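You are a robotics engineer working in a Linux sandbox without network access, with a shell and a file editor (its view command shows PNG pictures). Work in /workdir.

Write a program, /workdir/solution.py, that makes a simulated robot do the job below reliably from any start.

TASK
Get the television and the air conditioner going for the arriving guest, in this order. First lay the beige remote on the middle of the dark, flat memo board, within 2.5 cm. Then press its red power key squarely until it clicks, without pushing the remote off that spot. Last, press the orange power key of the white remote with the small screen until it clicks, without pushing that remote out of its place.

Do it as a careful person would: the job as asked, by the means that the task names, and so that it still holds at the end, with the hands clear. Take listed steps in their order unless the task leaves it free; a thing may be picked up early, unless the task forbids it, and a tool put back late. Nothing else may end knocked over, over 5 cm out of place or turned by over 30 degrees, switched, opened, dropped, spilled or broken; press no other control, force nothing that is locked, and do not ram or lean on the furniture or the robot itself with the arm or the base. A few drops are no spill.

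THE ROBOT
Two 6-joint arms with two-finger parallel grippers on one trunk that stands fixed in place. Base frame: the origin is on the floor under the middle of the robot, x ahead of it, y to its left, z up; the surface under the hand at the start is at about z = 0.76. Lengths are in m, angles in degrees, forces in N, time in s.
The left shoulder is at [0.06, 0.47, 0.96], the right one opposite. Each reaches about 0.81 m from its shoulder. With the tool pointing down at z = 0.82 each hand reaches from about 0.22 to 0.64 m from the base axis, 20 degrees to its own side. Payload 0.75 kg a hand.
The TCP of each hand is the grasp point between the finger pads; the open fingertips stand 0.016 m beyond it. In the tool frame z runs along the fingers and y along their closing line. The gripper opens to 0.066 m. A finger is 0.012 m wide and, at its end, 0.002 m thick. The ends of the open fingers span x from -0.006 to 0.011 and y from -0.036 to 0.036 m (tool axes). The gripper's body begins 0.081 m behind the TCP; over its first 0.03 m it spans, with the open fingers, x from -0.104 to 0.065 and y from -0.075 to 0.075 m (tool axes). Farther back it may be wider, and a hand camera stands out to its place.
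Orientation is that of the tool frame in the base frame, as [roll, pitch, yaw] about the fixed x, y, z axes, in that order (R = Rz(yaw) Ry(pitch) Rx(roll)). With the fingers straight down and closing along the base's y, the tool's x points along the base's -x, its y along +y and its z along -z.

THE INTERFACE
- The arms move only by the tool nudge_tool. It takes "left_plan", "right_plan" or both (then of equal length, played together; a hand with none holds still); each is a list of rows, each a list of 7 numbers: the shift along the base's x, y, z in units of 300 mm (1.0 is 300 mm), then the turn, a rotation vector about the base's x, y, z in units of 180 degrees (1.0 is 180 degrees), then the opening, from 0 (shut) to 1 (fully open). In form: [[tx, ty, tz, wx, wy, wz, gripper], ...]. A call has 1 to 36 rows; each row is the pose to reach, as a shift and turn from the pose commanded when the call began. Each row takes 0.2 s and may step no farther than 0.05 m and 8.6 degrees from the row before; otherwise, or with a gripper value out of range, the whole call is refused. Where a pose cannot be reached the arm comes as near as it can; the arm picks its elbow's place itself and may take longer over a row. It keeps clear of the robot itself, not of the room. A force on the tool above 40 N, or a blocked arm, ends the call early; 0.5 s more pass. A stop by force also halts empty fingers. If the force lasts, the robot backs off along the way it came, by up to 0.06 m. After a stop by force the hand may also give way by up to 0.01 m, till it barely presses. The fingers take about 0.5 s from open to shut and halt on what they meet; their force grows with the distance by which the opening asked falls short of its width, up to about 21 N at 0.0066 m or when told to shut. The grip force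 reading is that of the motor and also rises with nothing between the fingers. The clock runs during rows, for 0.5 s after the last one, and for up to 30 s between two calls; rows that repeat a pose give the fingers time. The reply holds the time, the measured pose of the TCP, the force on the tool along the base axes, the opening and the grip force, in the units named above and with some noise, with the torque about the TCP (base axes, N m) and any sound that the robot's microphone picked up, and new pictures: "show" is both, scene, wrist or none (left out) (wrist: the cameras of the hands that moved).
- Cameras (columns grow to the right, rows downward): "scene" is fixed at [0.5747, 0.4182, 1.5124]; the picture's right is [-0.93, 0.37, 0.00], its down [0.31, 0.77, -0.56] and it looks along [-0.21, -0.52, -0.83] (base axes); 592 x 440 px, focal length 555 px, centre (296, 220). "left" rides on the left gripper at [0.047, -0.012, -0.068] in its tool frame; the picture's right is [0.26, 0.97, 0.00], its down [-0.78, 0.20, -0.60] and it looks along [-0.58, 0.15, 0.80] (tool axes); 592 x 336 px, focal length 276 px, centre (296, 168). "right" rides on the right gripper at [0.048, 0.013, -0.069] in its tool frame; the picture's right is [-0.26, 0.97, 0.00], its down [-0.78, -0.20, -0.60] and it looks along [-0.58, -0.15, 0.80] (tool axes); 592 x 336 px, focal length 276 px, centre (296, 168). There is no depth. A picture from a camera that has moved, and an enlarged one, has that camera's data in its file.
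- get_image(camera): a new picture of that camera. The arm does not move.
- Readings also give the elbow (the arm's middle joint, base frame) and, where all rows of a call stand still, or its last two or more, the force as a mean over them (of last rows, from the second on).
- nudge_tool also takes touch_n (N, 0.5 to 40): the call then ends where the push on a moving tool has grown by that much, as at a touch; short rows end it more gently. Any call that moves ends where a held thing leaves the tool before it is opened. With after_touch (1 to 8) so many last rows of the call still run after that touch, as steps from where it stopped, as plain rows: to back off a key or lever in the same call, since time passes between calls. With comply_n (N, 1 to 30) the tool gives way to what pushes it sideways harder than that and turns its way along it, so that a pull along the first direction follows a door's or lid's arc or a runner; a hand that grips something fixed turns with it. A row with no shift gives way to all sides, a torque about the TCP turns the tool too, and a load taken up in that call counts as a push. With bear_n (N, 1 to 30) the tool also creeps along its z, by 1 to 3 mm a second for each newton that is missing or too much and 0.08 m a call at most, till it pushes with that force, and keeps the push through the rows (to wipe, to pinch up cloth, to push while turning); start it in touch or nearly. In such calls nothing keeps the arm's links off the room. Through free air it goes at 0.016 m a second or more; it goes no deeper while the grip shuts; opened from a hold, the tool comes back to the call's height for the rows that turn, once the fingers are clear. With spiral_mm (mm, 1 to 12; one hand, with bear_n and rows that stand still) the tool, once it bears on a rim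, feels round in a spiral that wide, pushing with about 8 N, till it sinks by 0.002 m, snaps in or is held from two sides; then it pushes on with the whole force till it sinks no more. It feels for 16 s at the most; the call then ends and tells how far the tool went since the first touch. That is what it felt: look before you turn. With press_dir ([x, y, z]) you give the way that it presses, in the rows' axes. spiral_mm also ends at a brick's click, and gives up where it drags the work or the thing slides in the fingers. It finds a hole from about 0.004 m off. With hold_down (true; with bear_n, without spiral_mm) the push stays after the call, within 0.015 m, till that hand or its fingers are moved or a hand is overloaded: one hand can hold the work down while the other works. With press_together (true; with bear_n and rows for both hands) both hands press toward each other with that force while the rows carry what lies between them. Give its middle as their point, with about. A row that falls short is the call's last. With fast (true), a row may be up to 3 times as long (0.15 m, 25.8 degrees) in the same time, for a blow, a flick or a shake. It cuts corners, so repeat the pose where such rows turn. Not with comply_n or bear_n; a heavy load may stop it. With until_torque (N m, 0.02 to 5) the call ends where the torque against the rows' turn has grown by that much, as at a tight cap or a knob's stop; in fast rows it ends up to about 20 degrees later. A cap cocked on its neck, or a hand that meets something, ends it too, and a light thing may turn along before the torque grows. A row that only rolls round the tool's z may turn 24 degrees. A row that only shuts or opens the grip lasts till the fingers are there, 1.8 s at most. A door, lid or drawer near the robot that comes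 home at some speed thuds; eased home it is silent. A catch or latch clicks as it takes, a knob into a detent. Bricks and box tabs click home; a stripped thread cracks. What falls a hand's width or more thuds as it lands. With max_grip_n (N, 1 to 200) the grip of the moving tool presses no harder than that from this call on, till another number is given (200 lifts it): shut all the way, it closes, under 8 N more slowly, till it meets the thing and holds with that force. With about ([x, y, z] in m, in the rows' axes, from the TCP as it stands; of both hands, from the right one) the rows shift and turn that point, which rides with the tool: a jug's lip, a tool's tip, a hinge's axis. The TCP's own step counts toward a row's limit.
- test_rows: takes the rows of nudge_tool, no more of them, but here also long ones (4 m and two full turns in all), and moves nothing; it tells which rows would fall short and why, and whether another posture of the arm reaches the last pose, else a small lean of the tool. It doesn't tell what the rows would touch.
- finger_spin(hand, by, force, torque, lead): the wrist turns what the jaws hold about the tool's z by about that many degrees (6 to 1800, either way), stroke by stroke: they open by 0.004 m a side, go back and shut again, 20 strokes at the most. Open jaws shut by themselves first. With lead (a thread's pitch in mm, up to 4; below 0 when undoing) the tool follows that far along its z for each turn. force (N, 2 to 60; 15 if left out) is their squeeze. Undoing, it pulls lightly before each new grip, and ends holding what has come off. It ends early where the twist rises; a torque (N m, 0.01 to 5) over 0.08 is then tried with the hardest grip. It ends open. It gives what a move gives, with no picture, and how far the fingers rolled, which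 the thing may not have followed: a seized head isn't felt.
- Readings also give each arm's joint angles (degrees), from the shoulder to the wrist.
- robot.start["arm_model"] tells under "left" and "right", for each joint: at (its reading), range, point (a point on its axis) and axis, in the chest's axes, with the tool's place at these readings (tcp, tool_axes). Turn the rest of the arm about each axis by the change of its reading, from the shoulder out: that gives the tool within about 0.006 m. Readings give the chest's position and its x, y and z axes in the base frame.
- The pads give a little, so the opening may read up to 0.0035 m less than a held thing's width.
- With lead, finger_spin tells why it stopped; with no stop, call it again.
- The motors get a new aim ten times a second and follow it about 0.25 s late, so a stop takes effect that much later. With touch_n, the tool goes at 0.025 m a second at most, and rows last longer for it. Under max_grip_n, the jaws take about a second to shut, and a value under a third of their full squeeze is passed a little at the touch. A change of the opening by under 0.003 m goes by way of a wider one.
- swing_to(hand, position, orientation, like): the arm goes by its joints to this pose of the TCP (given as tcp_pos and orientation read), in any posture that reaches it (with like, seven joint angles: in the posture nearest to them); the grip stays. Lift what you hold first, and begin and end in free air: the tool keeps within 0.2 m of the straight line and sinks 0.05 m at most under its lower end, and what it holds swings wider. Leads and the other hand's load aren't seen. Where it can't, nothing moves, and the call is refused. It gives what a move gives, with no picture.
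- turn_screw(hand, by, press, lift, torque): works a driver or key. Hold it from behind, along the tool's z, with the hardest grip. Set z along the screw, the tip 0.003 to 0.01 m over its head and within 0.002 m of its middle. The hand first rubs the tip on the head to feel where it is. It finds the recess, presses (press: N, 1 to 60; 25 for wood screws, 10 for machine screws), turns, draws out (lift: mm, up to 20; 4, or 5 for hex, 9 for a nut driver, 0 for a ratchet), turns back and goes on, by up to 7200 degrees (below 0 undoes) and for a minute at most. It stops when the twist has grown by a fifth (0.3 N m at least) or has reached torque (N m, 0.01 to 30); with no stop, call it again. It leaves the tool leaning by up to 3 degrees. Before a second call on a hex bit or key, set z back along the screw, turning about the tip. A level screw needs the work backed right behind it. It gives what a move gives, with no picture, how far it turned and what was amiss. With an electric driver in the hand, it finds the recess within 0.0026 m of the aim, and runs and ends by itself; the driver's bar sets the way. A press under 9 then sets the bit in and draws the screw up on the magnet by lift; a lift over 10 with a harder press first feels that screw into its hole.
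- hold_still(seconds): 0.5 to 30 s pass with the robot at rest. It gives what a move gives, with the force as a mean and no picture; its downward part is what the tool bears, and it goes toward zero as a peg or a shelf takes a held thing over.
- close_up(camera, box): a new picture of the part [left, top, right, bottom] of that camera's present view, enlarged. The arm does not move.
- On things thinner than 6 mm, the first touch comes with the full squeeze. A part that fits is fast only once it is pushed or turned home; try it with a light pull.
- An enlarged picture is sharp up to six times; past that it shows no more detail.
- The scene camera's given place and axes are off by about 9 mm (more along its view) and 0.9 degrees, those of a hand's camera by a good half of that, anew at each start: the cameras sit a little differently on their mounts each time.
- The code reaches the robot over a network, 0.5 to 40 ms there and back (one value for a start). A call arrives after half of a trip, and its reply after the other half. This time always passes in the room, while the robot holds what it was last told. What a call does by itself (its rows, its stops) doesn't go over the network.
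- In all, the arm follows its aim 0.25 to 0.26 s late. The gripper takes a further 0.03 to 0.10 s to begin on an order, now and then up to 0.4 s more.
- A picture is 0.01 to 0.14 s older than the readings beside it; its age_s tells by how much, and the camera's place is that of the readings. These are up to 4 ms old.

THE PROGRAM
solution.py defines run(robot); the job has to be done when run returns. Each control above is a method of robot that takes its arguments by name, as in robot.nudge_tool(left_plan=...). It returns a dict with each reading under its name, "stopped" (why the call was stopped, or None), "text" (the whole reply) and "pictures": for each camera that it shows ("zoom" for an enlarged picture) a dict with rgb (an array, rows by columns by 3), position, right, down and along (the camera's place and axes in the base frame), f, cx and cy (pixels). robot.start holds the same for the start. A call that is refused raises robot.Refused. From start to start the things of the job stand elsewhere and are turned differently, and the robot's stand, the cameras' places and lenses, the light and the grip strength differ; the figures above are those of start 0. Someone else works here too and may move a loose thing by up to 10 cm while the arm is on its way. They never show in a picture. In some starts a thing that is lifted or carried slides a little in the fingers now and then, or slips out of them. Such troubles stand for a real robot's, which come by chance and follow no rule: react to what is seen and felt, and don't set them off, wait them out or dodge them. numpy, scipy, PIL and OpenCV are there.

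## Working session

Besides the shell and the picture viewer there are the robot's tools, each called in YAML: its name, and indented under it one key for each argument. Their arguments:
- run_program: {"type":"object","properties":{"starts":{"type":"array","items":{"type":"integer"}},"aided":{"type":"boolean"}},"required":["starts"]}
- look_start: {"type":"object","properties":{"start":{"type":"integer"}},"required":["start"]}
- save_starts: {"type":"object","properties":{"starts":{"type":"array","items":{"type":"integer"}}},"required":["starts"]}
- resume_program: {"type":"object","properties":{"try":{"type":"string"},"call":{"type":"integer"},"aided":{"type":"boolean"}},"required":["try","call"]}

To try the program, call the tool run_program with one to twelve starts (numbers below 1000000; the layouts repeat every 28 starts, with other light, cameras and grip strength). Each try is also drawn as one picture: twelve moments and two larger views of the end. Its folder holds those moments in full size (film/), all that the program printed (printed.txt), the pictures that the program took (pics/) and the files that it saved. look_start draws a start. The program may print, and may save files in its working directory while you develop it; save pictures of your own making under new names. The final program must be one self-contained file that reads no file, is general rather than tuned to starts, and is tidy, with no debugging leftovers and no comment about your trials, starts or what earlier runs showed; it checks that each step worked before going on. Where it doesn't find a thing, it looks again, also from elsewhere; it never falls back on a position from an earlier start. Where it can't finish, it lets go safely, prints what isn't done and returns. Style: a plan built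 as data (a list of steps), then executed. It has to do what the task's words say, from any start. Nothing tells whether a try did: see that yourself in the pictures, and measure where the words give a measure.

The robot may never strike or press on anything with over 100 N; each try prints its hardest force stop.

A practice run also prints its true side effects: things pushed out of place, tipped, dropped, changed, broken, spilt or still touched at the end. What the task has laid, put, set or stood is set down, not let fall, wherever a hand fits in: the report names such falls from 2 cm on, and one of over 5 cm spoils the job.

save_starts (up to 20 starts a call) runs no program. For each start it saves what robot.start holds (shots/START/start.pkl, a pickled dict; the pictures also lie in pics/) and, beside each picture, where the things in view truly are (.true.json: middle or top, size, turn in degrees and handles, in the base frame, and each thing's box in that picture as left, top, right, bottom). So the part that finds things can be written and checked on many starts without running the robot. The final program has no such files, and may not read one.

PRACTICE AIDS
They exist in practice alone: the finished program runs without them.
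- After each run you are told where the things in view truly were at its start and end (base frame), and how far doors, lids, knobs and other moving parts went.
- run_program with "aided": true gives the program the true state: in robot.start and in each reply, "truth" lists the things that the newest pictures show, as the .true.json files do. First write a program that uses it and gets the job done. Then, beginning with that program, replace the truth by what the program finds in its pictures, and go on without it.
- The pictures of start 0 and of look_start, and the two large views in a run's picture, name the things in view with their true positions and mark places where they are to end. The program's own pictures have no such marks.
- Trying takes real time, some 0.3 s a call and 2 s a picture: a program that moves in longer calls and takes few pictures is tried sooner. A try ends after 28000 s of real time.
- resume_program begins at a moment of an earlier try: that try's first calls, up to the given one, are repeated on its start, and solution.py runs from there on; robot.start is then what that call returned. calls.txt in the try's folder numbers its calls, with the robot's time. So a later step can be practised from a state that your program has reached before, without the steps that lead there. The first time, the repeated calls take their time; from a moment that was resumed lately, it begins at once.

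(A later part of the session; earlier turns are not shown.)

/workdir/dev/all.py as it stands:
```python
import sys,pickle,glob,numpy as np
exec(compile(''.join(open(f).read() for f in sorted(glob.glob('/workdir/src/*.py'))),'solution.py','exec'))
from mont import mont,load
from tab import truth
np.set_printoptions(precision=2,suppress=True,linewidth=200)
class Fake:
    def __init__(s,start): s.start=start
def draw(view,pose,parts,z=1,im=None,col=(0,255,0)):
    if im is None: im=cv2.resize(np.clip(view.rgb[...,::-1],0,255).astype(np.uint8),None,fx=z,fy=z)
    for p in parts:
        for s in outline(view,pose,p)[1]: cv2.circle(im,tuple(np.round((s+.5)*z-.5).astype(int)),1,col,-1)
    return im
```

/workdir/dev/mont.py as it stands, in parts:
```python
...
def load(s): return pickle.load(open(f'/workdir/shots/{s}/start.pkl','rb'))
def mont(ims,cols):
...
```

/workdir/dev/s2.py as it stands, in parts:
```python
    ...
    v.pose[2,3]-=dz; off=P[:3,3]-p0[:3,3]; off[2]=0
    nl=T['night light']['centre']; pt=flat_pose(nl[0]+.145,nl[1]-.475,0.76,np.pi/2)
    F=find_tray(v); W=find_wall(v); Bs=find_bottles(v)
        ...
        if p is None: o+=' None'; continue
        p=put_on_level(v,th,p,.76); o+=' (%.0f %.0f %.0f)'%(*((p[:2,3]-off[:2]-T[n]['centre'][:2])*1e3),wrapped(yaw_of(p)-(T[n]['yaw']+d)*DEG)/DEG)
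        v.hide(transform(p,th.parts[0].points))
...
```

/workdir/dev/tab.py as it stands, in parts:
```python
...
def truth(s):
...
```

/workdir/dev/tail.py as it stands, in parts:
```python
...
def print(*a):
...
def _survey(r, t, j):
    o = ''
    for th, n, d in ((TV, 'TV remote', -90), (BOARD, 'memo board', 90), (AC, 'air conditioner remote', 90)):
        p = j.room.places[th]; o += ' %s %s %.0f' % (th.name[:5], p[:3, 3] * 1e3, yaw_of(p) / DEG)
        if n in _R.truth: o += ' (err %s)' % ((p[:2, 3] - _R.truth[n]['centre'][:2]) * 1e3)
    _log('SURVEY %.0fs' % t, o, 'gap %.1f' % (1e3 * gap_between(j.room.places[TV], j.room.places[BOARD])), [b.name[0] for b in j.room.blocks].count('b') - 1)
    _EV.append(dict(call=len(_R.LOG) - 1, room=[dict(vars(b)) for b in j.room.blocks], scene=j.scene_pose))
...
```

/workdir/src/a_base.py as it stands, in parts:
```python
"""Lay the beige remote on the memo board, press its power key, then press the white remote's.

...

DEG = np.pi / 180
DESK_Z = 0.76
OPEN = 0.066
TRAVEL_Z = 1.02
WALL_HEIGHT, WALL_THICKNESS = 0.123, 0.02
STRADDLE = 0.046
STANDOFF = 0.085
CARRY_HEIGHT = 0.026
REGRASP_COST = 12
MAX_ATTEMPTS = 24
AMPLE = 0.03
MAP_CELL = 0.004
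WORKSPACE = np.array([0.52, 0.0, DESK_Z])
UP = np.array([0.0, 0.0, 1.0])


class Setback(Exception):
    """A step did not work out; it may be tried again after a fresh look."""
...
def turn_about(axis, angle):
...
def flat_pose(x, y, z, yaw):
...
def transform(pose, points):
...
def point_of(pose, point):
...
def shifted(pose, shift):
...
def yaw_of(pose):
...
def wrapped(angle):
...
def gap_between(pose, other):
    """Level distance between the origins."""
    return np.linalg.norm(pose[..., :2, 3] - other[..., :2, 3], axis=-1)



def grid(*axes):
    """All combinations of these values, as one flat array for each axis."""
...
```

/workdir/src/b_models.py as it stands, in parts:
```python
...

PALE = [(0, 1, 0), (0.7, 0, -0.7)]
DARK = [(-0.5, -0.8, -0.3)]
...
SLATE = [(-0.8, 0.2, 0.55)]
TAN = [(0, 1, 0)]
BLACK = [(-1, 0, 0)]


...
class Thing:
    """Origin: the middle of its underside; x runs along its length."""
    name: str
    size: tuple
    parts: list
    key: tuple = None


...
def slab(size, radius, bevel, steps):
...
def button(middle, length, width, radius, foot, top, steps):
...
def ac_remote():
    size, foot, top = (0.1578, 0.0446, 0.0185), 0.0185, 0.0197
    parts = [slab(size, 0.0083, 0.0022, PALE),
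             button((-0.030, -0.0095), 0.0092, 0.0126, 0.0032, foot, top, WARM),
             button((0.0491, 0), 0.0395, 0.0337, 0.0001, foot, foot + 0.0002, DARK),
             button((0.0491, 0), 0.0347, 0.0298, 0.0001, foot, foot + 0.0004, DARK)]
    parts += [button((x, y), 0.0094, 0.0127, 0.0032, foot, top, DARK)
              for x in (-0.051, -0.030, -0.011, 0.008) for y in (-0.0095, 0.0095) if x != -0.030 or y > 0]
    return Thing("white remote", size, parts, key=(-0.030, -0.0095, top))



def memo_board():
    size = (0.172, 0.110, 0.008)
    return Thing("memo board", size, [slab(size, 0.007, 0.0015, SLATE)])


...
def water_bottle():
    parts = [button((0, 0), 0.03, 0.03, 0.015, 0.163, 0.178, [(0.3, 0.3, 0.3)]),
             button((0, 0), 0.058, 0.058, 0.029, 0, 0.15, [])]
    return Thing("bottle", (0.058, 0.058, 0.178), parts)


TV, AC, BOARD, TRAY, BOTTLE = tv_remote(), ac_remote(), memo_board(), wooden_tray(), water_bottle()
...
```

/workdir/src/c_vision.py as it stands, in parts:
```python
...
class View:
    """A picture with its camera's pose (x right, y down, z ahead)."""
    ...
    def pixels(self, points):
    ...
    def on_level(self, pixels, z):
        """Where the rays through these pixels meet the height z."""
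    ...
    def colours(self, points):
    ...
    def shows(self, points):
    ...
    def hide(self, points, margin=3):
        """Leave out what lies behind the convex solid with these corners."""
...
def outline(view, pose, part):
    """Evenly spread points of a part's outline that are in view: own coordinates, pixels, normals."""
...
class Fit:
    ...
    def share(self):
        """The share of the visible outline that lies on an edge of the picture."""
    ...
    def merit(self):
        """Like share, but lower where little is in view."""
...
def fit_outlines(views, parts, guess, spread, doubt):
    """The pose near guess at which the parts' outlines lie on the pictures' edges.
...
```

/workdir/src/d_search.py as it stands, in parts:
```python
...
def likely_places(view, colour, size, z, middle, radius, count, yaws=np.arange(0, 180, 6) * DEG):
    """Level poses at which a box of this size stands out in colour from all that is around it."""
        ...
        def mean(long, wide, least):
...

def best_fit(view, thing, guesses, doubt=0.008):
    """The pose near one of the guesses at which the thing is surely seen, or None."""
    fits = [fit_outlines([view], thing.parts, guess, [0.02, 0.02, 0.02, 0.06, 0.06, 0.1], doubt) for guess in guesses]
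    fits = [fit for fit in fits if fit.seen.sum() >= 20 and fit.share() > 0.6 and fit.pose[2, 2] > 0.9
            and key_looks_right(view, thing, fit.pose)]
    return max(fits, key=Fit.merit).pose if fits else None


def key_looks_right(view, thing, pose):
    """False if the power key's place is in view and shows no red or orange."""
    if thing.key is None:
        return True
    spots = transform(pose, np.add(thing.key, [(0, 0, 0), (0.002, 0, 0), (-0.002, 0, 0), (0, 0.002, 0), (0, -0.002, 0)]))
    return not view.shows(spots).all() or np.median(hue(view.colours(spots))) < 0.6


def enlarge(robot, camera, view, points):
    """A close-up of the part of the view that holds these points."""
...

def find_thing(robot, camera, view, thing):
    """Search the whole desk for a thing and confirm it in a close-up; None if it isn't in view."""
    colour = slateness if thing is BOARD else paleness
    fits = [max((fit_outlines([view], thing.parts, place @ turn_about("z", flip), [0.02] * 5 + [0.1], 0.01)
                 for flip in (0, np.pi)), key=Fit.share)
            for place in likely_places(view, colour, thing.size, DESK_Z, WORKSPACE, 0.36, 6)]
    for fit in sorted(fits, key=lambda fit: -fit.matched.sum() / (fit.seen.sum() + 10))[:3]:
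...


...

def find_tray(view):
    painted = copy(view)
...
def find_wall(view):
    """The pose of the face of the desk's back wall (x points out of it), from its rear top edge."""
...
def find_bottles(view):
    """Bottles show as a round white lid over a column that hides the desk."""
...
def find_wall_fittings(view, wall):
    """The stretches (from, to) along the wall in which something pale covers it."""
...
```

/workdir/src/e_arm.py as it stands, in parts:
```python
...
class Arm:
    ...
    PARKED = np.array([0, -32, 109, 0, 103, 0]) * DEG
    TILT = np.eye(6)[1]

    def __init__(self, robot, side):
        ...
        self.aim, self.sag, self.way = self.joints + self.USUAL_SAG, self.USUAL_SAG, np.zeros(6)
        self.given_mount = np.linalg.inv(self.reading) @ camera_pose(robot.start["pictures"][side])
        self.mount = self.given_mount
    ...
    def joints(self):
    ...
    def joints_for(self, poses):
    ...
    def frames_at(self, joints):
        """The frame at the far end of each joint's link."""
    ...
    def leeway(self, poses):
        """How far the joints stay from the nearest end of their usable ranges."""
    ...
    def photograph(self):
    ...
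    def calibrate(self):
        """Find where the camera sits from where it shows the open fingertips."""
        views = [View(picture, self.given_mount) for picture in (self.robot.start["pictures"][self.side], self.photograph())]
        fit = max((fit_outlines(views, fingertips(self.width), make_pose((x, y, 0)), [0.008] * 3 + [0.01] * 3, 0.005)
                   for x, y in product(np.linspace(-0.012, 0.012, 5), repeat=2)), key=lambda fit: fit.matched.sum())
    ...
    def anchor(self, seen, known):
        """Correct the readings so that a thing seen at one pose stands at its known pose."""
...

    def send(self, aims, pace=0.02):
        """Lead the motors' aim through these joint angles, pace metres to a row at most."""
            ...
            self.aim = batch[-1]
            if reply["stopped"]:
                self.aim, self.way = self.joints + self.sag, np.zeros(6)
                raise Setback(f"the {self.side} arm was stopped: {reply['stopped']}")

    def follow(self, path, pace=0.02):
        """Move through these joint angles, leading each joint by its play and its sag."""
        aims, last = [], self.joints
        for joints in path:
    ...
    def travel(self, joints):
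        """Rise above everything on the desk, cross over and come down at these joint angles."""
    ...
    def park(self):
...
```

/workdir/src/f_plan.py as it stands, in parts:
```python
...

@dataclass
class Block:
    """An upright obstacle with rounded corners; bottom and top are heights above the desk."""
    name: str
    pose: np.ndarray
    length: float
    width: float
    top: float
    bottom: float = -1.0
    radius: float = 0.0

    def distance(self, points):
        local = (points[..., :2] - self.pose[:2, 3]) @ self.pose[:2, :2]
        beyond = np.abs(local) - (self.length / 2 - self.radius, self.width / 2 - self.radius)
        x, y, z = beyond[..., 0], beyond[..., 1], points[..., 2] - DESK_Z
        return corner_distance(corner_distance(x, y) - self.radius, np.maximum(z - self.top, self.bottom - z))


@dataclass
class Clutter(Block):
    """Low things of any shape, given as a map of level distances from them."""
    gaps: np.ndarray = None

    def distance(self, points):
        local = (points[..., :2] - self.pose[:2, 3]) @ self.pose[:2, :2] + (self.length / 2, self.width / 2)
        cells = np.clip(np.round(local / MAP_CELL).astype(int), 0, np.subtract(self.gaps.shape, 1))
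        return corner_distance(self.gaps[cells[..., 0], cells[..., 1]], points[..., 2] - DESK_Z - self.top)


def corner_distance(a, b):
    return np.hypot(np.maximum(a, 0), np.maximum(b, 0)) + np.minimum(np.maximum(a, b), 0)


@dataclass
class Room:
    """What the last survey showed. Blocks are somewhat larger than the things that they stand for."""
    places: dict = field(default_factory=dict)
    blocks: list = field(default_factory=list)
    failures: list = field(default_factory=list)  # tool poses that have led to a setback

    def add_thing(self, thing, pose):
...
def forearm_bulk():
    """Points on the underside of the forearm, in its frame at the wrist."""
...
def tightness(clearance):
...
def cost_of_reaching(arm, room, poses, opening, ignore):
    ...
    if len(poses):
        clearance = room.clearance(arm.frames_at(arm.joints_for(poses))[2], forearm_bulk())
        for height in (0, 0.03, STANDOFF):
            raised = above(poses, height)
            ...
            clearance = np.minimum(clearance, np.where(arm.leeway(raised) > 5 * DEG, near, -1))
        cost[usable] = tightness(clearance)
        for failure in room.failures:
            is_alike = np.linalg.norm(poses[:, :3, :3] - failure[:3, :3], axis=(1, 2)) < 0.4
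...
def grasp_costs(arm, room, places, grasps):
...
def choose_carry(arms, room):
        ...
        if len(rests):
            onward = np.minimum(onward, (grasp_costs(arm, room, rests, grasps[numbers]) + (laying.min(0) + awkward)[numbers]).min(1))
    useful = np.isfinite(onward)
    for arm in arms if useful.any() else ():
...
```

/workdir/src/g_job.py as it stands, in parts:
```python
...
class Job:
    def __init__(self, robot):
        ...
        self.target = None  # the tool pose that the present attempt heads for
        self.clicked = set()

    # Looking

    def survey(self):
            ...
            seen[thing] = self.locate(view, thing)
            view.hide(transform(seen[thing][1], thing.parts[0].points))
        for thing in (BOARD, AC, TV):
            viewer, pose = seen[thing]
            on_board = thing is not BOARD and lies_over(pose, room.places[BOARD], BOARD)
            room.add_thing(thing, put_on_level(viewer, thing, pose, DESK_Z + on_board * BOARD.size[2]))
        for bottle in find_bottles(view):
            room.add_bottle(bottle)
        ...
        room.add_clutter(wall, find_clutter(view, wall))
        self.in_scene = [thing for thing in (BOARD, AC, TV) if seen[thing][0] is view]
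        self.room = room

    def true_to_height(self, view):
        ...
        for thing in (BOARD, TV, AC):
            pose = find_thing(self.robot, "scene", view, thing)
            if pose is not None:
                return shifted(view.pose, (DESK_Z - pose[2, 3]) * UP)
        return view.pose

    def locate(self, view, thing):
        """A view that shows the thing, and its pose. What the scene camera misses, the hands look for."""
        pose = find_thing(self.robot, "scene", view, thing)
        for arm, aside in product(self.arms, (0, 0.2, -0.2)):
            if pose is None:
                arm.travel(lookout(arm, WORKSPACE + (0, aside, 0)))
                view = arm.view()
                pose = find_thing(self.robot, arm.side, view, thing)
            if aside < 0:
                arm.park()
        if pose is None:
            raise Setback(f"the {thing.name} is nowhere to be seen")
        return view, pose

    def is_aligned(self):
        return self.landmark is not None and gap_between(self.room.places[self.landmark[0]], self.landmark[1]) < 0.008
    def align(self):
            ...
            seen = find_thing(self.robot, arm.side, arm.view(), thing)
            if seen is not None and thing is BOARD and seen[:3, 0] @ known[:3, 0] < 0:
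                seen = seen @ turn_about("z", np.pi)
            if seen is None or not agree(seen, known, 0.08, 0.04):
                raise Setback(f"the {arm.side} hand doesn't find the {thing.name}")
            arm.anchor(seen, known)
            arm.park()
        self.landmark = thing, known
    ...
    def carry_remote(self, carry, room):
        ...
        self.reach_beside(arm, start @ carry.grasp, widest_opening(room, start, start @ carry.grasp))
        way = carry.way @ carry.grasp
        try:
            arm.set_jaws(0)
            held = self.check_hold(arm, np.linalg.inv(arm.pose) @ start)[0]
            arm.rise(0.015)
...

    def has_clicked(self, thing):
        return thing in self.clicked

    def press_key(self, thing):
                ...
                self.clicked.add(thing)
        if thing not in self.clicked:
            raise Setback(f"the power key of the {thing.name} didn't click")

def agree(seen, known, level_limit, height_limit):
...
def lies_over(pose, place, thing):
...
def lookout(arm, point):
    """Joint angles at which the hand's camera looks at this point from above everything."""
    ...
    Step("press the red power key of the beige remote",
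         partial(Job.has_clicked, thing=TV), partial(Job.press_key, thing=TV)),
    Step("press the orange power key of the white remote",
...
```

```bash
cd /workdir && cp -r src src_ctx3 && python3 - <<'E'
import re
def sub(f,a,b,n=1):
    s=open(f).read(); assert s.count(a)>=1,(f,a); assert n!=1 or s.count(a)==1,(f,a,s.count(a)); open(f,'w').write(s.replace(a,b))
A,B,C,D,Ea,F,G=['src/'+x for x in ('a_base.py','b_models.py','c_vision.py','d_search.py','e_arm.py','f_plan.py','g_job.py')]

sub(A,'''DEG = np.pi / 180
DESK_Z = 0.76
OPEN = 0.066
TRAVEL_Z = 1.02
WALL_HEIGHT, WALL_THICKNESS = 0.123, 0.02
STRADDLE = 0.046
STANDOFF = 0.085
CARRY_HEIGHT = 0.026
REGRASP_COST = 12
MAX_ATTEMPTS = 24
AMPLE = 0.03
MAP_CELL = 0.004
WORKSPACE = np.array([0.52, 0.0, DESK_Z])
UP = np.array([0.0, 0.0, 1.0])
''','''DEG = np.pi / 180
UP = np.array([0.0, 0.0, 1.0])

DESK_Z = 0.76
DESK_MIDDLE = np.array([0.52, 0.0, DESK_Z])
WALL_HEIGHT, WALL_THICKNESS = 0.123, 0.02  # the upstand between the robot and the desk
MAP_CELL = 0.004

OPEN = 0.066
STRADDLE = 0.046  # the narrowest opening that still passes over the beige remote
TRAVEL_Z = 1.02  # clears everything on the desk
STANDOFF = 0.085  # height over its goal from which a hand comes down
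CARRY_HEIGHT = 0.026
AMPLE = 0.03  # more clearance than this is no gain
REGRASP_COST = 12
MAX_ATTEMPTS = 24
''')
sub(A,'''axis=-1)



def grid''','''axis=-1)


def grid''')
s=open(A).read(); open(A,'w').write(s.rstrip('\n')+'\n\n')
sub(D,'WORKSPACE','DESK_MIDDLE',0); sub(G,'WORKSPACE','DESK_MIDDLE',0)

sub(B,'''    key: tuple = None
''','''    key: tuple = None  # the middle of the power key's top
    telling: int = 150  # so many points of its outlines must be in view to recognise it
''')
sub(B,'''key=(-0.030, -0.0095, top))



def''','''key=(-0.030, -0.0095, top))


def''')
sub(B,'[slab(size, 0.007, 0.0015, SLATE)])','[slab(size, 0.007, 0.0015, SLATE)], telling=60)')
sub(B,'''PALE = [(0, 1, 0), (0.7, 0, -0.7)]''','''# Directions in RGB along which the inside of an outline differs from its outside.
PALE = [(0, 1, 0), (0.7, 0, -0.7)]''')
sub(B,'''BLACK = [(-1, 0, 0)]
''','''WHITE = [(0.3, 0.3, 0.3)]
BLACK = [(-1, 0, 0)]

SCREEN = (0.0491, 0)  # the middle of the white remote's screen
''')
sub(B,'0.178, [(0.3, 0.3, 0.3)])','0.178, WHITE)')
sub(B,'button((0.0491, 0),','button(SCREEN,',0)
s=open(B).read(); open(B,'w').write(s.rstrip('\n')+'\n\n')
s=open(C).read(); open(C,'w').write(s.rstrip('\n')+'\n\n')

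s=open(D).read()
i=s.index('\n\n\ndef best_fit'); j=s.index('def key_looks_right')
s=s[:i].rstrip('\n')+'''


def rough_fit(view, thing, place):
    """The best fit of the thing around a likely place, either way round."""
    spread = [0.02] * 5 + [0.1]
    body = max((fit_outlines([view], thing.parts[:1], place @ flat_pose(slide, 0, 0, turn * DEG), spread, 0.01)
                for slide, turn in product((0, -0.018, 0.018), (0, -10, 10))), key=Fit.merit)
    return max((fit_outlines([view], thing.parts, body.pose @ turn_about("z", flip), spread, 0.005)
                for flip in (0, np.pi)), key=Fit.merit)


def best_fit(view, thing, guesses, doubt=0.008, least=20):
    """The pose near one of the guesses at which the thing is surely seen, or None.

    Where little of it is in view, its height and tilt are taken largely on trust.
    """
    in_view = sum(len(outline(view, guesses[0], part)[0]) for part in thing.parts)
    spread = [0.02, 0.02, 0.02, 0.06, 0.06, 0.1] if in_view > 75 else [0.01, 0.01, 0.002, 0.004, 0.004, 0.04]
    fits = [fit_outlines([view], thing.parts, guess, spread, doubt) for guess in guesses]
    fits = [fit for fit in fits if fit.seen.sum() >= least and fit.share() > 0.6 and fit.pose[2, 2] > 0.9
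            and key_looks_right(view, thing, fit.pose)]
    return max(fits, key=Fit.merit).pose if fits else None


'''+s[j:]
i=s.index('def find_thing'); j=s.index('def find_tray')
s=s[:i]+'''@dataclass
class Sighting:
    view: View
    pose: np.ndarray


def find_thing(robot, camera, view, thing):
    """Search the whole desk for a thing and confirm it in a close-up; None if it isn't in view."""
    colour = slateness if thing is BOARD else paleness
    fits = [rough_fit(view, thing, place)
            for place in likely_places(view, colour, thing.size, DESK_Z, DESK_MIDDLE, 0.36, 6)]
    for fit in sorted(fits, key=Fit.merit, reverse=True)[:3]:
        closer = enlarge(robot, camera, view, transform(fit.pose, thing.parts[0].points))
        guesses = [fit.pose @ flat_pose(slide, 0, 0, flip) for slide, flip in product((0, -0.008, 0.008), (0, np.pi))]
        pose = best_fit(closer, thing, guesses, 0.005, thing.telling)
        if pose is not None:
            return Sighting(closer, pose)
    return None


def put_on_level(sighting, thing, z):
    """The level pose at height z that the camera sees in the same direction."""
    view, pose = sighting.view, sighting.pose
    top = view.on_level(view.pixels(point_of(pose, thing.size[2] * UP)), z + thing.size[2])
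    return flat_pose(top[0], top[1], z, yaw_of(pose))


def screen_is_on(sighting):
    """True if the white remote's screen shows tall digits, False for flat dashes, None if it can't be read."""
    steps = np.arange(-0.011, 0.011, 0.0005)
    across, along = grid(steps, steps)
    points = transform(sighting.pose, np.c_[along, across, 0 * along] + (*SCREEN, AC.size[2]))
    lines = sighting.view.colours(points).mean(1).reshape(len(steps), -1)
    ink = 1 - np.percentile(lines, 10, axis=1) / np.median(lines)
    if not sighting.view.shows(points).all() or ink.max() < 0.06:
        return None
    return np.mean(ink > ink.max() / 2) > 0.3


'''+s[j:]
s=s.replace('''    spots = transform(pose, np.add(thing.key, [(0, 0, 0), (0.002, 0, 0), (-0.002, 0, 0), (0, 0.002, 0), (0, -0.002, 0)]))
''','''    spots = transform(pose, thing.key + 0.002 * np.array([(0, 0, 0), (1, 0, 0), (-1, 0, 0), (0, 1, 0), (0, -1, 0)]))
''')
open(D,'w').write(s)

sub(Ea,'''    TILT = np.eye(6)[1]
''','''    STRETCHED = 40 * DEG  # with less bend in the elbow, friction alone may read as a force that stops the arm
    TILT = np.eye(6)[1]
''')
sub(Ea,'def send(self, aims, pace=0.02):','def send(self, aims, pace=0.02, retries=2):')
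sub(Ea,'''            if reply["stopped"]:
                self.aim, self.way = self.joints + self.sag, np.zeros(6)
                raise''','''            if reply["stopped"]:
                self.aim = self.joints
                if retries and self.joints[2] < self.STRETCHED:
                    reached = np.linalg.norm(rows - self.joints - self.sag, axis=1).argmin()
                    return self.send(rows[reached:], pace, retries - 1)
                self.way = np.zeros(6)
                raise''')
sub(Ea,'''        views = [View(picture, self.given_mount) for picture in (self.robot.start["pictures"][self.side], self.photograph())]
''','''        pictures = self.robot.start["pictures"][self.side], self.photograph()
        views = [View(picture, self.given_mount) for picture in pictures]
''')

sub(F,'''        clearance = room.clearance(arm.frames_at(arm.joints_for(poses))[2], forearm_bulk())
''','''        joints = arm.joints_for(poses)
        clearance = room.clearance(arm.frames_at(joints)[2], forearm_bulk())
''')
sub(F,'''        cost[usable] = tightness(clearance)
''','''        cost[usable] = tightness(clearance) + 0.25 * np.maximum(45 - joints[:, 2] / DEG, 0)
''')
sub(F,'''            onward = np.minimum(onward, (grasp_costs(arm, room, rests, grasps[numbers]) + (laying.min(0) + awkward)[numbers]).min(1))
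''','''            costs = grasp_costs(arm, room, rests, grasps[numbers]) + (laying.min(0) + awkward)[numbers]
            onward = np.minimum(onward, costs.min(1))
''')

sub(G,'''            view.hide(transform(seen[thing][1], thing.parts[0].points))
        for thing in (BOARD, AC, TV):
            viewer, pose = seen[thing]
            on_board = thing is not BOARD and lies_over(pose, room.places[BOARD], BOARD)
            room.add_thing(thing, put_on_level(viewer, thing, pose, DESK_Z + on_board * BOARD.size[2]))
''','''            view.hide(transform(seen[thing].pose, thing.parts[0].points))
        for thing in (BOARD, AC, TV):
            on_board = thing is not BOARD and lies_over(seen[thing].pose, room.places[BOARD], BOARD)
            room.add_thing(thing, put_on_level(seen[thing], thing, DESK_Z + on_board * BOARD.size[2]))
''')
sub(G,'''if seen[thing][0] is view]
''','''if seen[thing].view.pose is view.pose]
        self.screen_is_on = screen_is_on(seen[AC])
''')
sub(G,'''            pose = find_thing(self.robot, "scene", view, thing)
            if pose is not None:
                return shifted(view.pose, (DESK_Z - pose[2, 3]) * UP)
''','''            seen = find_thing(self.robot, "scene", view, thing)
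            if seen:
                return shifted(view.pose, (DESK_Z - seen.pose[2, 3]) * UP)
''')
s=open(G).read(); i=s.index('    def locate'); j=s.index('    def is_aligned')
s=s[:i]+'''    def locate(self, view, thing):
        """A sighting of the thing. What the scene camera misses, the hands look for."""
        seen = find_thing(self.robot, "scene", view, thing)
        for arm in self.arms:
            for aside in (0, 0.2, -0.2):
                if not seen:
                    arm.travel(lookout(arm, DESK_MIDDLE + (0, aside, 0)))
                    seen = find_thing(self.robot, arm.side, arm.view(), thing)
            arm.park()
        if not seen:
            raise Setback(f"the {thing.name} is nowhere to be seen")
        return seen

'''+s[j:]
open(G,'w').write(s)
sub(G,'''            if seen is not None and thing is BOARD and seen[:3, 0] @ known[:3, 0] < 0:
                seen = seen @ turn_about("z", np.pi)
            if seen is None or not agree(seen, known, 0.08, 0.04):
                raise Setback(f"the {arm.side} hand doesn't find the {thing.name}")
            arm.anchor(seen, known)
''','''            if seen and thing is BOARD and seen.pose[:3, 0] @ known[:3, 0] < 0:
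                seen.pose = seen.pose @ turn_about("z", np.pi)
            if not seen or not agree(seen.pose, known, 0.08, 0.04):
                raise Setback(f"the {arm.side} hand doesn't find the {thing.name}")
            arm.anchor(seen.pose, known)
''')
sub(G,'''        way = carry.way @ carry.grasp
        try:''','''        way = carry.way @ carry.grasp
        if arm.leeway(way).min() < 2 * DEG:
            raise Setback("seen from close by, this grasp leaves the arm too little reach")
        try:''')
sub(G,'''    def has_clicked(self, thing):
        return thing in self.clicked
''','''    def is_switched_on(self, thing):
        """A power key toggles. The white remote's screen tells the state; otherwise the click does."""
        if thing is AC and self.screen_is_on is not None:
            return self.screen_is_on
        return thing in self.clicked
''')
sub(G,'Job.has_clicked','Job.is_switched_on',0)
sub(G,'''        self.clicked = set()
''','''        self.clicked = set()
        self.screen_is_on = None
''')
sub(G,'''        if thing not in self.clicked:
            raise''','''        if arm.clicks == clicks:
            raise''')
E
cat > dev/s3.py <<'E'
from all import *
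import time
class NoZoom:
    def __init__(s,p): s.p=p; s.n=0
    def close_up(s,camera,box):
        s.n+=1
        l,t,r,b=box; k=592/(r-l); M=np.array([[k,0,(0.5-l)*k-.5],[0,k,(0.5-t)*k-.5]])
        return {'pictures':{'zoom':{**s.p,'rgb':cv2.warpAffine(s.p['rgb'],M,(592,440),flags=cv2.INTER_CUBIC),'f':s.p['f']*k,'cx':(s.p['cx']-l)*k,'cy':(s.p['cy']-t)*k}}}
for s in eval(sys.argv[1]):
    T=truth(s); pic=load(s)['pictures']['scene']; v=View(pic); t0=time.time(); nz=NoZoom(pic)
    t=T['memo board']; p0=flat_pose(*t['centre'][:2],0.76,(t['yaw']+90)*DEG)
    P=find_thing(nz,'scene',v,BOARD)
    if P is None: print(s,'NO BOARD'); continue
    P=P.pose; dz=P[2,3]-.76
    v.pose[2,3]-=dz; off=P[:3,3]-p0[:3,3]; off[2]=0
    nl=T['night light']['centre']
    F=find_tray(v); W=find_wall(v); Bs=find_bottles(v)
    edge=point_of(F,[.21*np.sign(F[1,0]),0,0])[1]-off[1]-(nl[1]-.265) if F is not None else 9
    if F is not None: v.hide(transform(F,TRAY.parts[0].points))
    o=''
    for th,n,d in ((TV,'TV remote',-90),(AC,'air conditioner remote',90)):
        p=find_thing(nz,'scene',v,th)
        if p is None: o+=' None'; continue
        p=put_on_level(p,th,.76); o+=' (%.0f %.0f %.0f)'%(*((p[:2,3]-off[:2]-T[n]['centre'][:2])*1e3),wrapped(yaw_of(p)-(T[n]['yaw']+d)*DEG)/DEG)
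        v.hide(transform(p,th.parts[0].points))
    print(s,nz.n,o,'edge %.0f'%(edge*1e3),'wall %s'%(W is not None and round((point_of(W,[0,nl[1],0])[0]-off[0]-nl[0]+.025)*1e3)),W is not None and [tuple(int((x-nl[1]-off[1])*1e3) for x in r) for r in find_wall_fittings(v,W) if abs(r[0]-nl[1])<.15],
      [tuple(((b[:2,3]-off[:2]-nl[:2])*1e3).round().astype(int).tolist()) for b in sorted(Bs,key=lambda b:b[1,3])],'%.0fs'%(time.time()-t0))
E
cd dev; export OMP_NUM_THREADS=1; python3 s3.py 'range(0,37)' > s3a.txt 2>&1 & python3 s3.py 'range(37,74)' > s3b.txt 2>&1; wait; cat s3a.txt s3b.txt
```

```text
0 3  (2 -2 0) (-1 1 0) edge -1 wall 4 [(-56, 35)] [(37, 164), (32, 233), (36, 302)] 6s
1 5  (1 0 -0) None edge -1 wall -4 [(-36, 55)] [(30, 163), (25, 234), (29, 306), (23, 377)] 7s
2 5  None (1 0 -0) edge 2 wall -4 [(-63, 32), (60, 116)] [(32, 157), (32, 232), (32, 298)] 7s
3 5  None (2 -1 -1) edge 1 wall 0 [(-37, 50)] [(35, 161), (30, 232), (36, 302), (31, 372)] 7s
4 5  (-1 -1 -1) None edge 1 wall 2 [(-51, 36), (96, 140)] [(33, 157)] 7s
5 5  (0 -0 -0) None edge 1 wall -4 [(-36, 55)] [(47, 158), (34, 165), (44, 226), (30, 235), (36, 304), (34, 372)] 7s
6 5  (-1 -2 -1) None edge 0 wall 4 [(-45, 46), (142, 182)] [(44, 164)] 7s
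7 7  None None edge 0 wall 5 [(-44, 47), (123, 159)] [(41, 166), (31, 234), (42, 305)] 7s
8 5  (-1 -0 -0) None edge 1 wall 4 [(-40, 47), (159, 203)] [(42, 300), (38, 368)] 7s
9 7  None None edge 0 wall -1 [(-34, 53)] [(39, 164), (36, 232), (54, 292)] 8s
10 5  (2 0 0) None edge 1 wall -3 [(-37, 50)] [(25, 233), (30, 304)] 7s
11 3  (1 -0 0) (-1 -0 -0) edge 1 wall 3 [(-41, 46)] [(25, 231), (30, 302)] 7s
12 5  None (-1 0 0) edge 0 wall -2 [(-39, 48)] [(31, 161), (25, 232), (30, 302), (24, 373)] 7s
13 5  (-1 -1 -0) None edge -1 wall 3 [(-43, 44), (152, 184)] [(36, 162), (39, 231)] 7s
14 3  (1 -0 -0) (-1 1 -0) edge 1 wall 1 [(-40, 47)] [(30, 161), (25, 232), (29, 303)] 6s
15 3  (-1 -2 -0) (1 0 -1) edge 1 wall 3 [(-49, 42), (130, 162)] [(39, 161), (32, 231)] 6s
16 5  (2 0 -0) None edge 2 wall -2 [(-45, 42)] [(33, 161), (37, 231)] 7s
17 5  (0 -0 -1) None edge -1 wall 3 [(-53, 38), (94, 126)] [(34, 160), (30, 230), (34, 300), (30, 370), (107, 405)] 7s
18 3  (-1 -2 -0) (1 2 1) edge -2 wall -1 [(-48, 39), (147, 167)] [(42, 164), (37, 233), (43, 302)] 6s
19 6  (-0 0 -0) None edge -1 wall -4 [(-28, 63)] [(32, 167), (27, 238), (31, 311), (26, 383)] 7s
20 3  (0 0 -0) (0 0 0) edge 3 wall 2 [(-53, 38), (110, 138)] [(35, 159), (33, 231), (35, 299)] 6s
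21 5  (-2 -0 -0) None edge -0 wall 3 [(-37, 50)] [(36, 161), (32, 230), (39, 298)] 7s
22 5  (1 0 0) None edge -1 wall -3 [(-49, -1), (2, 38), (150, 170)] [(35, 160), (29, 229)] 7s
23 5  (2 0 0) None edge -0 wall 4 [(-35, 52)] [(37, 155), (32, 302)] 7s
24 5  None (1 -1 -1) edge -0 wall 4 [(-27, 60)] [] 7s
25 3  (-1 0 -1) (1 -0 -1) edge -2 wall 4 [(-38, 45)] [(36, 161), (32, 231)] 6s
26 3  (1 -1 -0) (-0 0 0) edge 1 wall 0 [(-48, 43), (139, 167)] [(39, 162), (34, 231)] 6s
27 5  None (3 -0 -1) edge 1 wall 4 [(-32, 55)] [(37, 163), (33, 232), (39, 302)] 6s
28 5  (3 -1 -0) None edge -3 wall -3 [(-39, 52)] [(27, 162), (19, 235), (23, 307)] 7s
29 5  (3 -0 0) None edge -1 wall -1 [(-41, 46)] [(32, 298), (17, 308)] 7s
30 3  (1 0 0) (1 1 0) edge 0 wall -2 [(-44, 43)] [(31, 161), (27, 231)] 6s
31 5  None (-1 3 1) edge 2 wall -3 [(-43, 44)] [(28, 160), (21, 231), (25, 302)] 6s
32 NO BOARD
33 5  (1 1 -0) None edge 0 wall 5 [(-47, 40), (116, 152)] [(36, 159), (31, 229), (38, 299), (30, 369)] 7s
34 3  (-0 0 -0) (0 -0 0) edge 1 wall 5 [(-39, 48)] [(39, 157), (34, 227)] 6s
35 3  (-0 1 1) (-1 1 1) edge -0 wall 3 [(-42, 45)] [(42, 159), (31, 230)] 6s
36 5  (3 0 0) None edge 1 wall -2 [(-47, 44)] [(23, 156), (14, 229), (16, 302)] 7s
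37 5  (0 -1 -1) None edge 3 wall -1 [(-52, -28)] [(36, 162)] 7s
38 3  (-1 -2 -1) (1 -3 -1) edge 1 wall 1 [(-38, 45)] [(31, 163)] 7s
39 5  (2 1 0) None edge 2 wall 1 [(-56, 35)] [(33, 158), (27, 227)] 7s
40 3  (-0 -0 -0) (0 1 -1) edge -0 wall -1 [(-38, 49)] [(31, 163), (26, 234), (30, 305), (26, 376)] 6s
41 3  (3 -1 -0) (-2 2 -1) edge -2 wall -4 [(-36, 51)] [(23, 167), (29, 230), (15, 241)] 6s
42 5  (-1 -2 -1) None edge -0 wall 0 [(-39, 36)] [(42, 161)] 7s
43 3  (-0 0 -0) (1 0 -1) edge 2 wall 2 [(-38, 49)] [(35, 161), (30, 232)] 6s
44 5  (0 -1 0) None edge -2 wall 3 [(-10, 61)] [(33, 162), (28, 234), (32, 305)] 7s
45 4  (3 -1 0) (2 -0 0) edge -2 wall -4 [(-33, 58)] [(29, 165), (23, 236), (27, 308)] 7s
46 5  None (1 -0 -0) edge 0 wall 0 [(-32, 59)] [(35, 165), (31, 235), (36, 305)] 7s
47 5  (-3 1 -0) None edge 2 wall -6 [(-33, 54)] [(33, 166), (29, 236), (35, 306)] 7s
48 5  None (1 -1 0) edge -2 wall -1 [(-32, 55)] [(28, 235), (32, 305)] 7s
49 7  None None edge 9000 wall 3 [(-49, 46), (114, 150)] [(38, 164), (34, 235), (41, 306), (37, 377)] 7s
50 5  (1 -2 -0) None edge -3 wall -8 [(-20, 71)] [(32, 172), (27, 243), (34, 313)] 7s
51 3  (-2 0 -0) (2 -1 -0) edge 2 wall 1 [(-34, 53)] [(38, 163), (34, 232), (41, 300)] 6s
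52 5  (2 -0 -0) None edge 1 wall -1 [(-40, 47)] [(40, 159), (30, 232)] 7s
53 5  (-1 1 0) None edge -85 wall 5 [(-86, 57)] [(37, 159), (40, 293)] 7s
54 5  (2 0 -0) None edge -1 wall 3 [(-35, 52)] [(34, 164), (28, 235), (33, 306), (31, 370)] 7s
55 3  (0 -2 1) (-2 -0 0) edge -1 wall 0 [(-47, 40), (140, 172)] [(37, 159), (32, 228), (36, 297)] 6s
56 3  (-1 -3 -0) (1 2 0) edge 0 wall 0 [(-46, 45), (129, 165)] [(41, 165), (37, 235), (43, 303)] 6s
57 3  (-1 -2 -1) (2 2 -1) edge -1 wall 1 [(-46, 41), (117, 153)] [(42, 166), (38, 236), (44, 305)] 6s
58 3  (3 2 1) (-3 1 1) edge -0 wall 0 [(-90, -18), (1, 29), (117, 145)] [(32, 156), (26, 226), (27, 296)] 6s
59 5  (-1 -1 -2) None edge 1 wall 0 [(-52, 39), (107, 143)] [(32, 159), (28, 230), (40, 301)] 6s
60 3  (2 1 1) (-5 1 1) edge 1 wall -1 [(-47, 40)] [(31, 155), (16, 226)] 6s
61 5  (-0 -1 -0) None edge -2 wall 3 [(-39, 52)] [(28, 161), (23, 233)] 6s
62 5  (-1 0 -1) None edge 2 wall 6 [(-39, 48)] [(45, 160), (36, 233)] 6s
63 NO BOARD
64 3  (1 -1 -0) (-2 2 -0) edge -1 wall -3 [(-36, 55)] [(17, 241), (21, 313)] 6s
65 3  (-0 -1 -1) (2 0 -1) edge 1 wall -1 [(-45, 42), (130, 166)] [(42, 164)] 6s
66 5  (-1 -1 -1) None edge 1 wall 3 [(-39, 48)] [(34, 161), (30, 231), (35, 301)] 7s
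67 3  (-3 1 -1) (5 -1 -1) edge 2 wall 2 [(-30, 57)] [(40, 162), (38, 230)] 6s
68 5  (-3 2 -1) None edge 2 wall 0 [(-33, 54)] [(44, 161), (35, 235), (42, 305), (43, 370), (38, 376)] 7s
69 5  (-2 -3 -1) None edge 4 wall 6 [(-41, 46), (122, 182)] [(35, 165), (40, 236)] 7s
70 NO BOARD
71 3  (1 1 -0) (0 -0 -1) edge -0 wall 2 [(-42, 45)] [(40, 160), (35, 229)] 6s
72 5  (-0 -0 0) None edge -1 wall 0 [(-45, 42)] [(33, 160), (37, 229)] 7s
73 5  None (0 -1 0) edge 1 wall 0 [(-29, 58)] [(28, 231), (33, 300), (28, 369)] 7s
```

```bash
cd /workdir/dev && cat > s4.py <<'E'
from all import *
for s in eval(sys.argv[1]):
    T=truth(s); pic=load(s)['pictures']['scene']; v=View(pic); o=''; off=None
    for th,n,d in ((BOARD,'memo board',90),(TV,'TV remote',-90),(AC,'air conditioner remote',90)):
        p0=flat_pose(*T[n]['centre'][:2],.76,(T[n]['yaw']+d)*DEG)
        fits=sorted([rough_fit(v,th,p) for p in likely_places(v,slateness if th is BOARD else paleness,th.size,DESK_Z,DESK_MIDDLE,.36,6)],key=Fit.merit,reverse=True)
        res='MISS'
        for k,f in enumerate(fits):
            p=put_on_level(Sighting(v,f.pose),th,.76); e=p[:2,3]-p0[:2,3]-(0 if off is None else off); a=wrapped(2*(yaw_of(p)-yaw_of(p0)))/2/DEG
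            if np.linalg.norm(e)<(.05 if off is None else .012) and abs(a)<8:
                res='#%d %.2f/%d e%.0f a%.0f'%(k,f.share(),f.seen.sum(),np.linalg.norm(e)*1e3,a)
                if th is BOARD:
                    v.pose[2,3]-=f.pose[2,3]-.76; off=f.pose[:2,3]-p0[:2,3]
                else: v.hide(transform(f.pose,th.parts[0].points))
                break
        if th is BOARD:
            F=find_tray(v)
            if F is not None: v.hide(transform(F,TRAY.parts[0].points))
        o+=' | '+res
    print(s,o)
E
export OMP_NUM_THREADS=1; python3 s4.py 'range(0,37)' > s3a.txt 2>&1 & python3 s4.py 'range(37,74)' > s3b.txt 2>&1; wait; cat s3a.txt s3b.txt
```

```text
0  | #0 1.00/74 e26 a0 | #0 0.95/137 e3 a1 | #0 0.84/267 e1 a1
1  | #0 1.00/72 e11 a-0 | #0 0.89/155 e2 a-0 | #0 0.94/206 e1 a1
2  | #0 1.00/75 e5 a0 | #0 0.87/127 e1 a0 | #0 0.88/289 e1 a-1
3  | #0 1.00/72 e6 a-0 | #0 0.68/137 e10 a0 | #0 0.85/255 e3 a-1
4  | #0 1.00/77 e28 a-1 | #0 0.84/147 e2 a-1 | #0 0.76/293 e2 a-1
5  | #0 1.00/64 e16 a0 | #0 0.70/122 e8 a-1 | #0 0.88/181 e3 a1
6  | #0 1.00/80 e11 a0 | #0 0.97/157 e2 a-0 | #0 0.74/286 e3 a0
7  | #0 1.00/67 e14 a-0 | #0 0.83/126 e3 a-0 | #0 0.93/242 e3 a-0
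8  | #0 1.00/77 e15 a-1 | #0 0.96/155 e1 a-0 | #0 0.85/228 e3 a-1
9  | #0 1.00/77 e16 a-1 | #0 0.67/171 e10 a-1 | #0 0.86/258 e4 a-1
10  | #0 1.00/74 e19 a0 | #0 0.74/159 e3 a-0 | #0 0.38/239 e4 a-0
11  | #0 1.00/78 e5 a-0 | #0 0.95/165 e1 a0 | #0 0.85/243 e1 a-0
12  | #0 1.00/77 e2 a1 | #0 0.71/140 e9 a1 | #0 0.93/238 e1 a1
13  | #0 1.00/79 e7 a0 | #0 0.98/164 e1 a-0 | #0 0.81/285 e1 a-1
14  | #0 1.00/68 e7 a-0 | #0 0.96/159 e1 a0 | #1 0.39/230 e6 a0
15  | #0 1.00/70 e13 a-0 | #0 0.78/124 e3 a1 | #0 0.88/243 e1 a-0
16  | #0 1.00/68 e17 a0 | #0 0.88/145 e2 a0 | #0 0.78/269 e3 a-0
17  | #0 1.00/64 e8 a0 | #0 0.90/114 e1 a-0 | #0 0.93/215 e1 a0
18  | #0 1.00/77 e16 a0 | #0 0.60/144 e6 a2 | #0 0.88/269 e2 a1
19  | #0 1.00/77 e9 a0 | #0 0.76/145 e3 a-2 | #0 0.93/219 e1 a0
20  | #0 1.00/76 e6 a-0 | #0 0.98/143 e0 a0 | #0 0.83/270 e1 a0
21  | #0 1.00/75 e18 a-0 | #0 0.92/171 e2 a-1 | #0 0.82/240 e2 a-0
22  | #0 1.00/76 e16 a0 | #0 0.96/164 e1 a0 | #0 0.83/258 e2 a1
23  | #0 1.00/68 e18 a-0 | #0 0.93/124 e2 a0 | #0 0.90/196 e1 a1
24  | #0 1.00/72 e17 a-0 | MISS | MISS
25  | #0 1.00/78 e12 a-0 | #0 0.96/156 e1 a-1 | #0 0.85/280 e2 a-0
26  | #0 1.00/77 e7 a0 | #0 0.96/158 e1 a-0 | #0 0.91/256 e0 a0
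27  | #0 1.00/77 e16 a-1 | #2 0.54/125 e8 a-2 | #0 0.92/217 e3 a-0
28  | #0 1.00/67 e20 a0 | #0 0.54/125 e2 a-0 | #0 0.97/188 e4 a1
29  | #0 1.00/77 e26 a0 | #0 0.68/164 e5 a-0 | #0 0.93/226 e3 a1
30  | #0 1.00/75 e11 a1 | #0 0.68/157 e7 a3 | #0 0.79/278 e3 a1
31  | #0 1.00/73 e21 a1 | #0 0.99/139 e4 a1 | #0 0.79/265 e3 a0
32  | #0 1.00/62 e11 a0 | #0 0.94/127 e1 a0 | #0 0.54/180 e6 a0
33  | #0 1.00/64 e12 a0 | #0 0.87/117 e1 a0 | #0 0.94/210 e1 a1
34  | #0 1.00/80 e10 a0 | #0 0.98/166 e0 a-0 | #0 0.84/263 e1 a1
35  | #0 1.00/77 e25 a1 | #0 0.95/176 e1 a1 | #0 0.90/272 e1 a1
36  | #0 1.00/78 e24 a-0 | #0 0.95/153 e4 a0 | #0 0.91/240 e4 a-0
37  | #0 1.00/75 e17 a-1 | #0 0.92/137 e1 a-0 | #0 0.44/247 e5 a-1
38  | #0 1.00/69 e19 a-1 | #0 0.94/146 e3 a-1 | #0 0.85/265 e3 a-1
39  | #0 1.00/79 e22 a-0 | #0 0.92/146 e2 a0 | #0 0.77/295 e2 a-0
40  | #0 1.00/76 e11 a0 | #0 0.69/140 e9 a-1 | #0 0.97/229 e1 a0
41  | #0 1.00/76 e19 a-0 | #0 0.68/165 e2 a-0 | #0 0.48/224 e12 a-0
42  | #0 1.00/72 e5 a-1 | #0 0.94/152 e2 a-0 | MISS
43  | #0 1.00/77 e16 a-0 | #0 0.99/144 e0 a-0 | #0 0.88/248 e1 a-0
44  | #0 0.90/73 e9 a0 | #0 0.95/162 e1 a-0 | #0 0.89/220 e1 a-1
45  | #0 1.00/73 e13 a1 | #1 0.53/157 e2 a0 | #0 0.89/251 e1 a0
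46  | #0 1.00/80 e17 a-1 | MISS | #0 0.85/238 e2 a-0
47  | #0 1.00/79 e10 a-0 | #0 0.71/142 e11 a-1 | #0 0.91/240 e2 a-1
48  | #0 1.00/67 e8 a-0 | MISS | #0 0.88/231 e2 a-1
49  | #0 1.00/63 e38 a-1 | #0 0.83/113 e2 a0 | #0 0.92/207 e5 a0
50  | #0 1.00/64 e14 a-1 | #0 0.81/135 e2 a-1 | #0 0.94/170 e2 a-1
51  | #0 1.00/77 e10 a-1 | #0 0.95/166 e2 a-0 | #0 0.82/241 e2 a0
52  | #0 1.00/68 e9 a-0 | #0 0.91/145 e2 a0 | #0 0.83/243 e3 a-1
53  | #0 1.00/78 e7 a-0 | #0 1.00/127 e2 a-0 | #0 0.86/232 e2 a-1
54  | #0 1.00/67 e16 a-0 | #0 0.80/137 e3 a-1 | #0 0.96/184 e2 a0
55  | #0 1.00/72 e12 a0 | #0 0.84/123 e3 a1 | #0 0.85/250 e1 a0
56  | #0 1.00/80 e28 a0 | #0 0.89/151 e3 a0 | #0 0.76/280 e2 a-0
57  | #0 1.00/75 e16 a-0 | #0 0.92/147 e2 a-0 | #0 0.81/258 e3 a-1
58  | #0 1.00/71 e10 a2 | #0 0.95/127 e4 a1 | #0 0.78/255 e3 a1
59  | #0 1.00/75 e11 a-1 | #0 0.87/138 e2 a-2 | #0 0.67/302 e3 a-1
60  | #0 1.00/75 e25 a1 | #0 0.97/161 e3 a1 | #0 0.79/272 e4 a1
61  | #0 1.00/64 e31 a0 | #0 0.89/122 e1 a-0 | #0 0.86/184 e1 a1
62  | #0 1.00/80 e26 a-0 | #0 0.99/168 e1 a-1 | #0 0.43/246 e3 a-1
63  | #0 1.00/56 e9 a0 | #0 0.80/113 e3 a-0 | #0 0.92/159 e4 a1
64  | #0 1.00/79 e11 a-0 | #0 0.53/156 e4 a0 | #0 0.96/226 e3 a0
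65  | #0 1.00/78 e9 a-1 | #0 0.97/158 e1 a-0 | #0 0.86/284 e2 a-1
66  | #0 1.00/72 e13 a-1 | #0 0.78/154 e6 a-0 | #0 0.77/257 e1 a0
67  | #0 1.00/77 e12 a-1 | #0 0.95/173 e3 a-1 | #0 0.94/226 e5 a-1
68  | #0 1.00/76 e14 a-1 | #0 0.94/144 e4 a-1 | #0 0.82/238 e4 a-2
69  | #0 1.00/79 e17 a-1 | #0 0.87/158 e3 a-1 | #0 0.73/291 e3 a-1
70  | #0 1.00/55 e22 a0 | #0 0.72/107 e4 a-0 | #0 0.94/157 e5 a1
71  | #0 1.00/75 e11 a-0 | #0 0.99/132 e1 a-0 | #0 0.89/266 e1 a-0
72  | #0 1.00/68 e10 a1 | #0 0.95/145 e1 a0 | #0 0.82/274 e2 a0
73  | #0 1.00/75 e22 a1 | #0 0.52/157 e6 a0 | #0 0.89/247 e1 a1
```

```bash
cd /workdir/dev && cat > s5.py <<'E'
from all import *
ims=[]
for s in eval(sys.argv[1]):
    pic=load(s)['pictures']['scene']; v=View(pic); im=np.ascontiguousarray(pic['rgb'][...,::-1])
    f=max([rough_fit(v,BOARD,p) for p in likely_places(v,slateness,BOARD.size,DESK_Z,DESK_MIDDLE,.36,6)],key=Fit.merit); v.pose[2,3]-=f.pose[2,3]-.76
    F=find_tray(v)
    if F is not None: draw(v,F,TRAY.parts,1,im,(255,255,0)); v.hide(transform(F,TRAY.parts[0].points))
    for th,col in ((TV,(0,255,0)),(AC,(255,0,255))):
        pl=likely_places(v,paleness,th.size,DESK_Z,DESK_MIDDLE,.36,6)
        fits=sorted([rough_fit(v,th,p) for p in pl],key=Fit.merit,reverse=True)
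        if th is TV:
            for p in pl: draw(v,p,th.parts[:1],1,im,(255,0,0))
        draw(v,fits[0].pose,th.parts[:1],1,im,col); print(s,th.name,[(round(f.merit(),2),f.pose[:3,3]) for f in fits[:3]])
    cv2.putText(im,str(s),(5,25),0,0.9,(0,255,255),2); ims.append(im)
cv2.imwrite('m1.png',mont(ims,3))
E
python3 s5.py '[24,42,46,48,49,53]'
```

```text
24 beige remote [(np.float64(0.45), array([0.59, 0.26, 0.73])), (np.float64(0.4), array([0.62, 0.26, 0.72])), (np.float64(0.39), array([ 0.53, -0.11,  0.76]))]
24 white remote [(np.float64(0.47), array([0.64, 0.23, 0.74])), (np.float64(0.46), array([0.56, 0.24, 0.75])), (np.float64(0.25), array([0.28, 0.23, 0.75]))]
42 beige remote [(np.float64(0.88), array([ 0.62, -0.16,  0.76])), (np.float64(0.62), array([0.63, 0.27, 0.76])), (np.float64(0.49), array([0.64, 0.11, 0.79]))]
42 white remote [(np.float64(0.42), array([0.59, 0.13, 0.69])), (np.float64(0.37), array([ 0.59, -0.19,  0.67])), (np.float64(0.32), array([0.27, 0.22, 0.74]))]
46 beige remote [(np.float64(0.45), array([0.47, 0.24, 0.7 ])), (np.float64(0.44), array([ 0.43, -0.09,  0.7 ])), (np.float64(0.42), array([ 0.43, -0.09,  0.7 ]))]
46 white remote [(np.float64(0.82), array([0.49, 0.19, 0.75])), (np.float64(0.41), array([ 0.43, -0.08,  0.68])), (np.float64(0.28), array([0.33, 0.29, 0.76]))]
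48 beige remote [(np.float64(0.57), array([ 0.68, -0.31,  0.76])), (np.float64(0.57), array([ 0.72, -0.24,  0.76])), (np.float64(0.47), array([0.58, 0.12, 0.73]))]
48 white remote [(np.float64(0.85), array([0.6 , 0.11, 0.75])), (np.float64(0.42), array([ 0.56, -0.11,  0.69])), (np.float64(0.38), array([ 0.73, -0.24,  0.76]))]
49 beige remote [(np.float64(0.76), array([ 0.55, -0.17,  0.76])), (np.float64(0.59), array([0.58, 0.18, 0.82])), (np.float64(0.45), array([ 0.6 , -0.22,  0.78]))]
49 white remote [(np.float64(0.88), array([0.53, 0.14, 0.74])), (np.float64(0.58), array([ 0.53, -0.2 ,  0.74])), (np.float64(0.51), array([ 0.49, -0.24,  0.76]))]
53 beige remote [(np.float64(0.93), array([ 0.46, -0.08,  0.76])), (np.float64(0.44), array([0.49, 0.25, 0.7 ])), (np.float64(0.43), array([ 0.4 , -0.13,  0.76]))]
53 white remote [(np.float64(0.82), array([0.49, 0.2 , 0.75])), (np.float64(0.34), array([ 0.45, -0.09,  0.77])), (np.float64(0.29), array([ 0.54, -0.14,  0.76]))]
```

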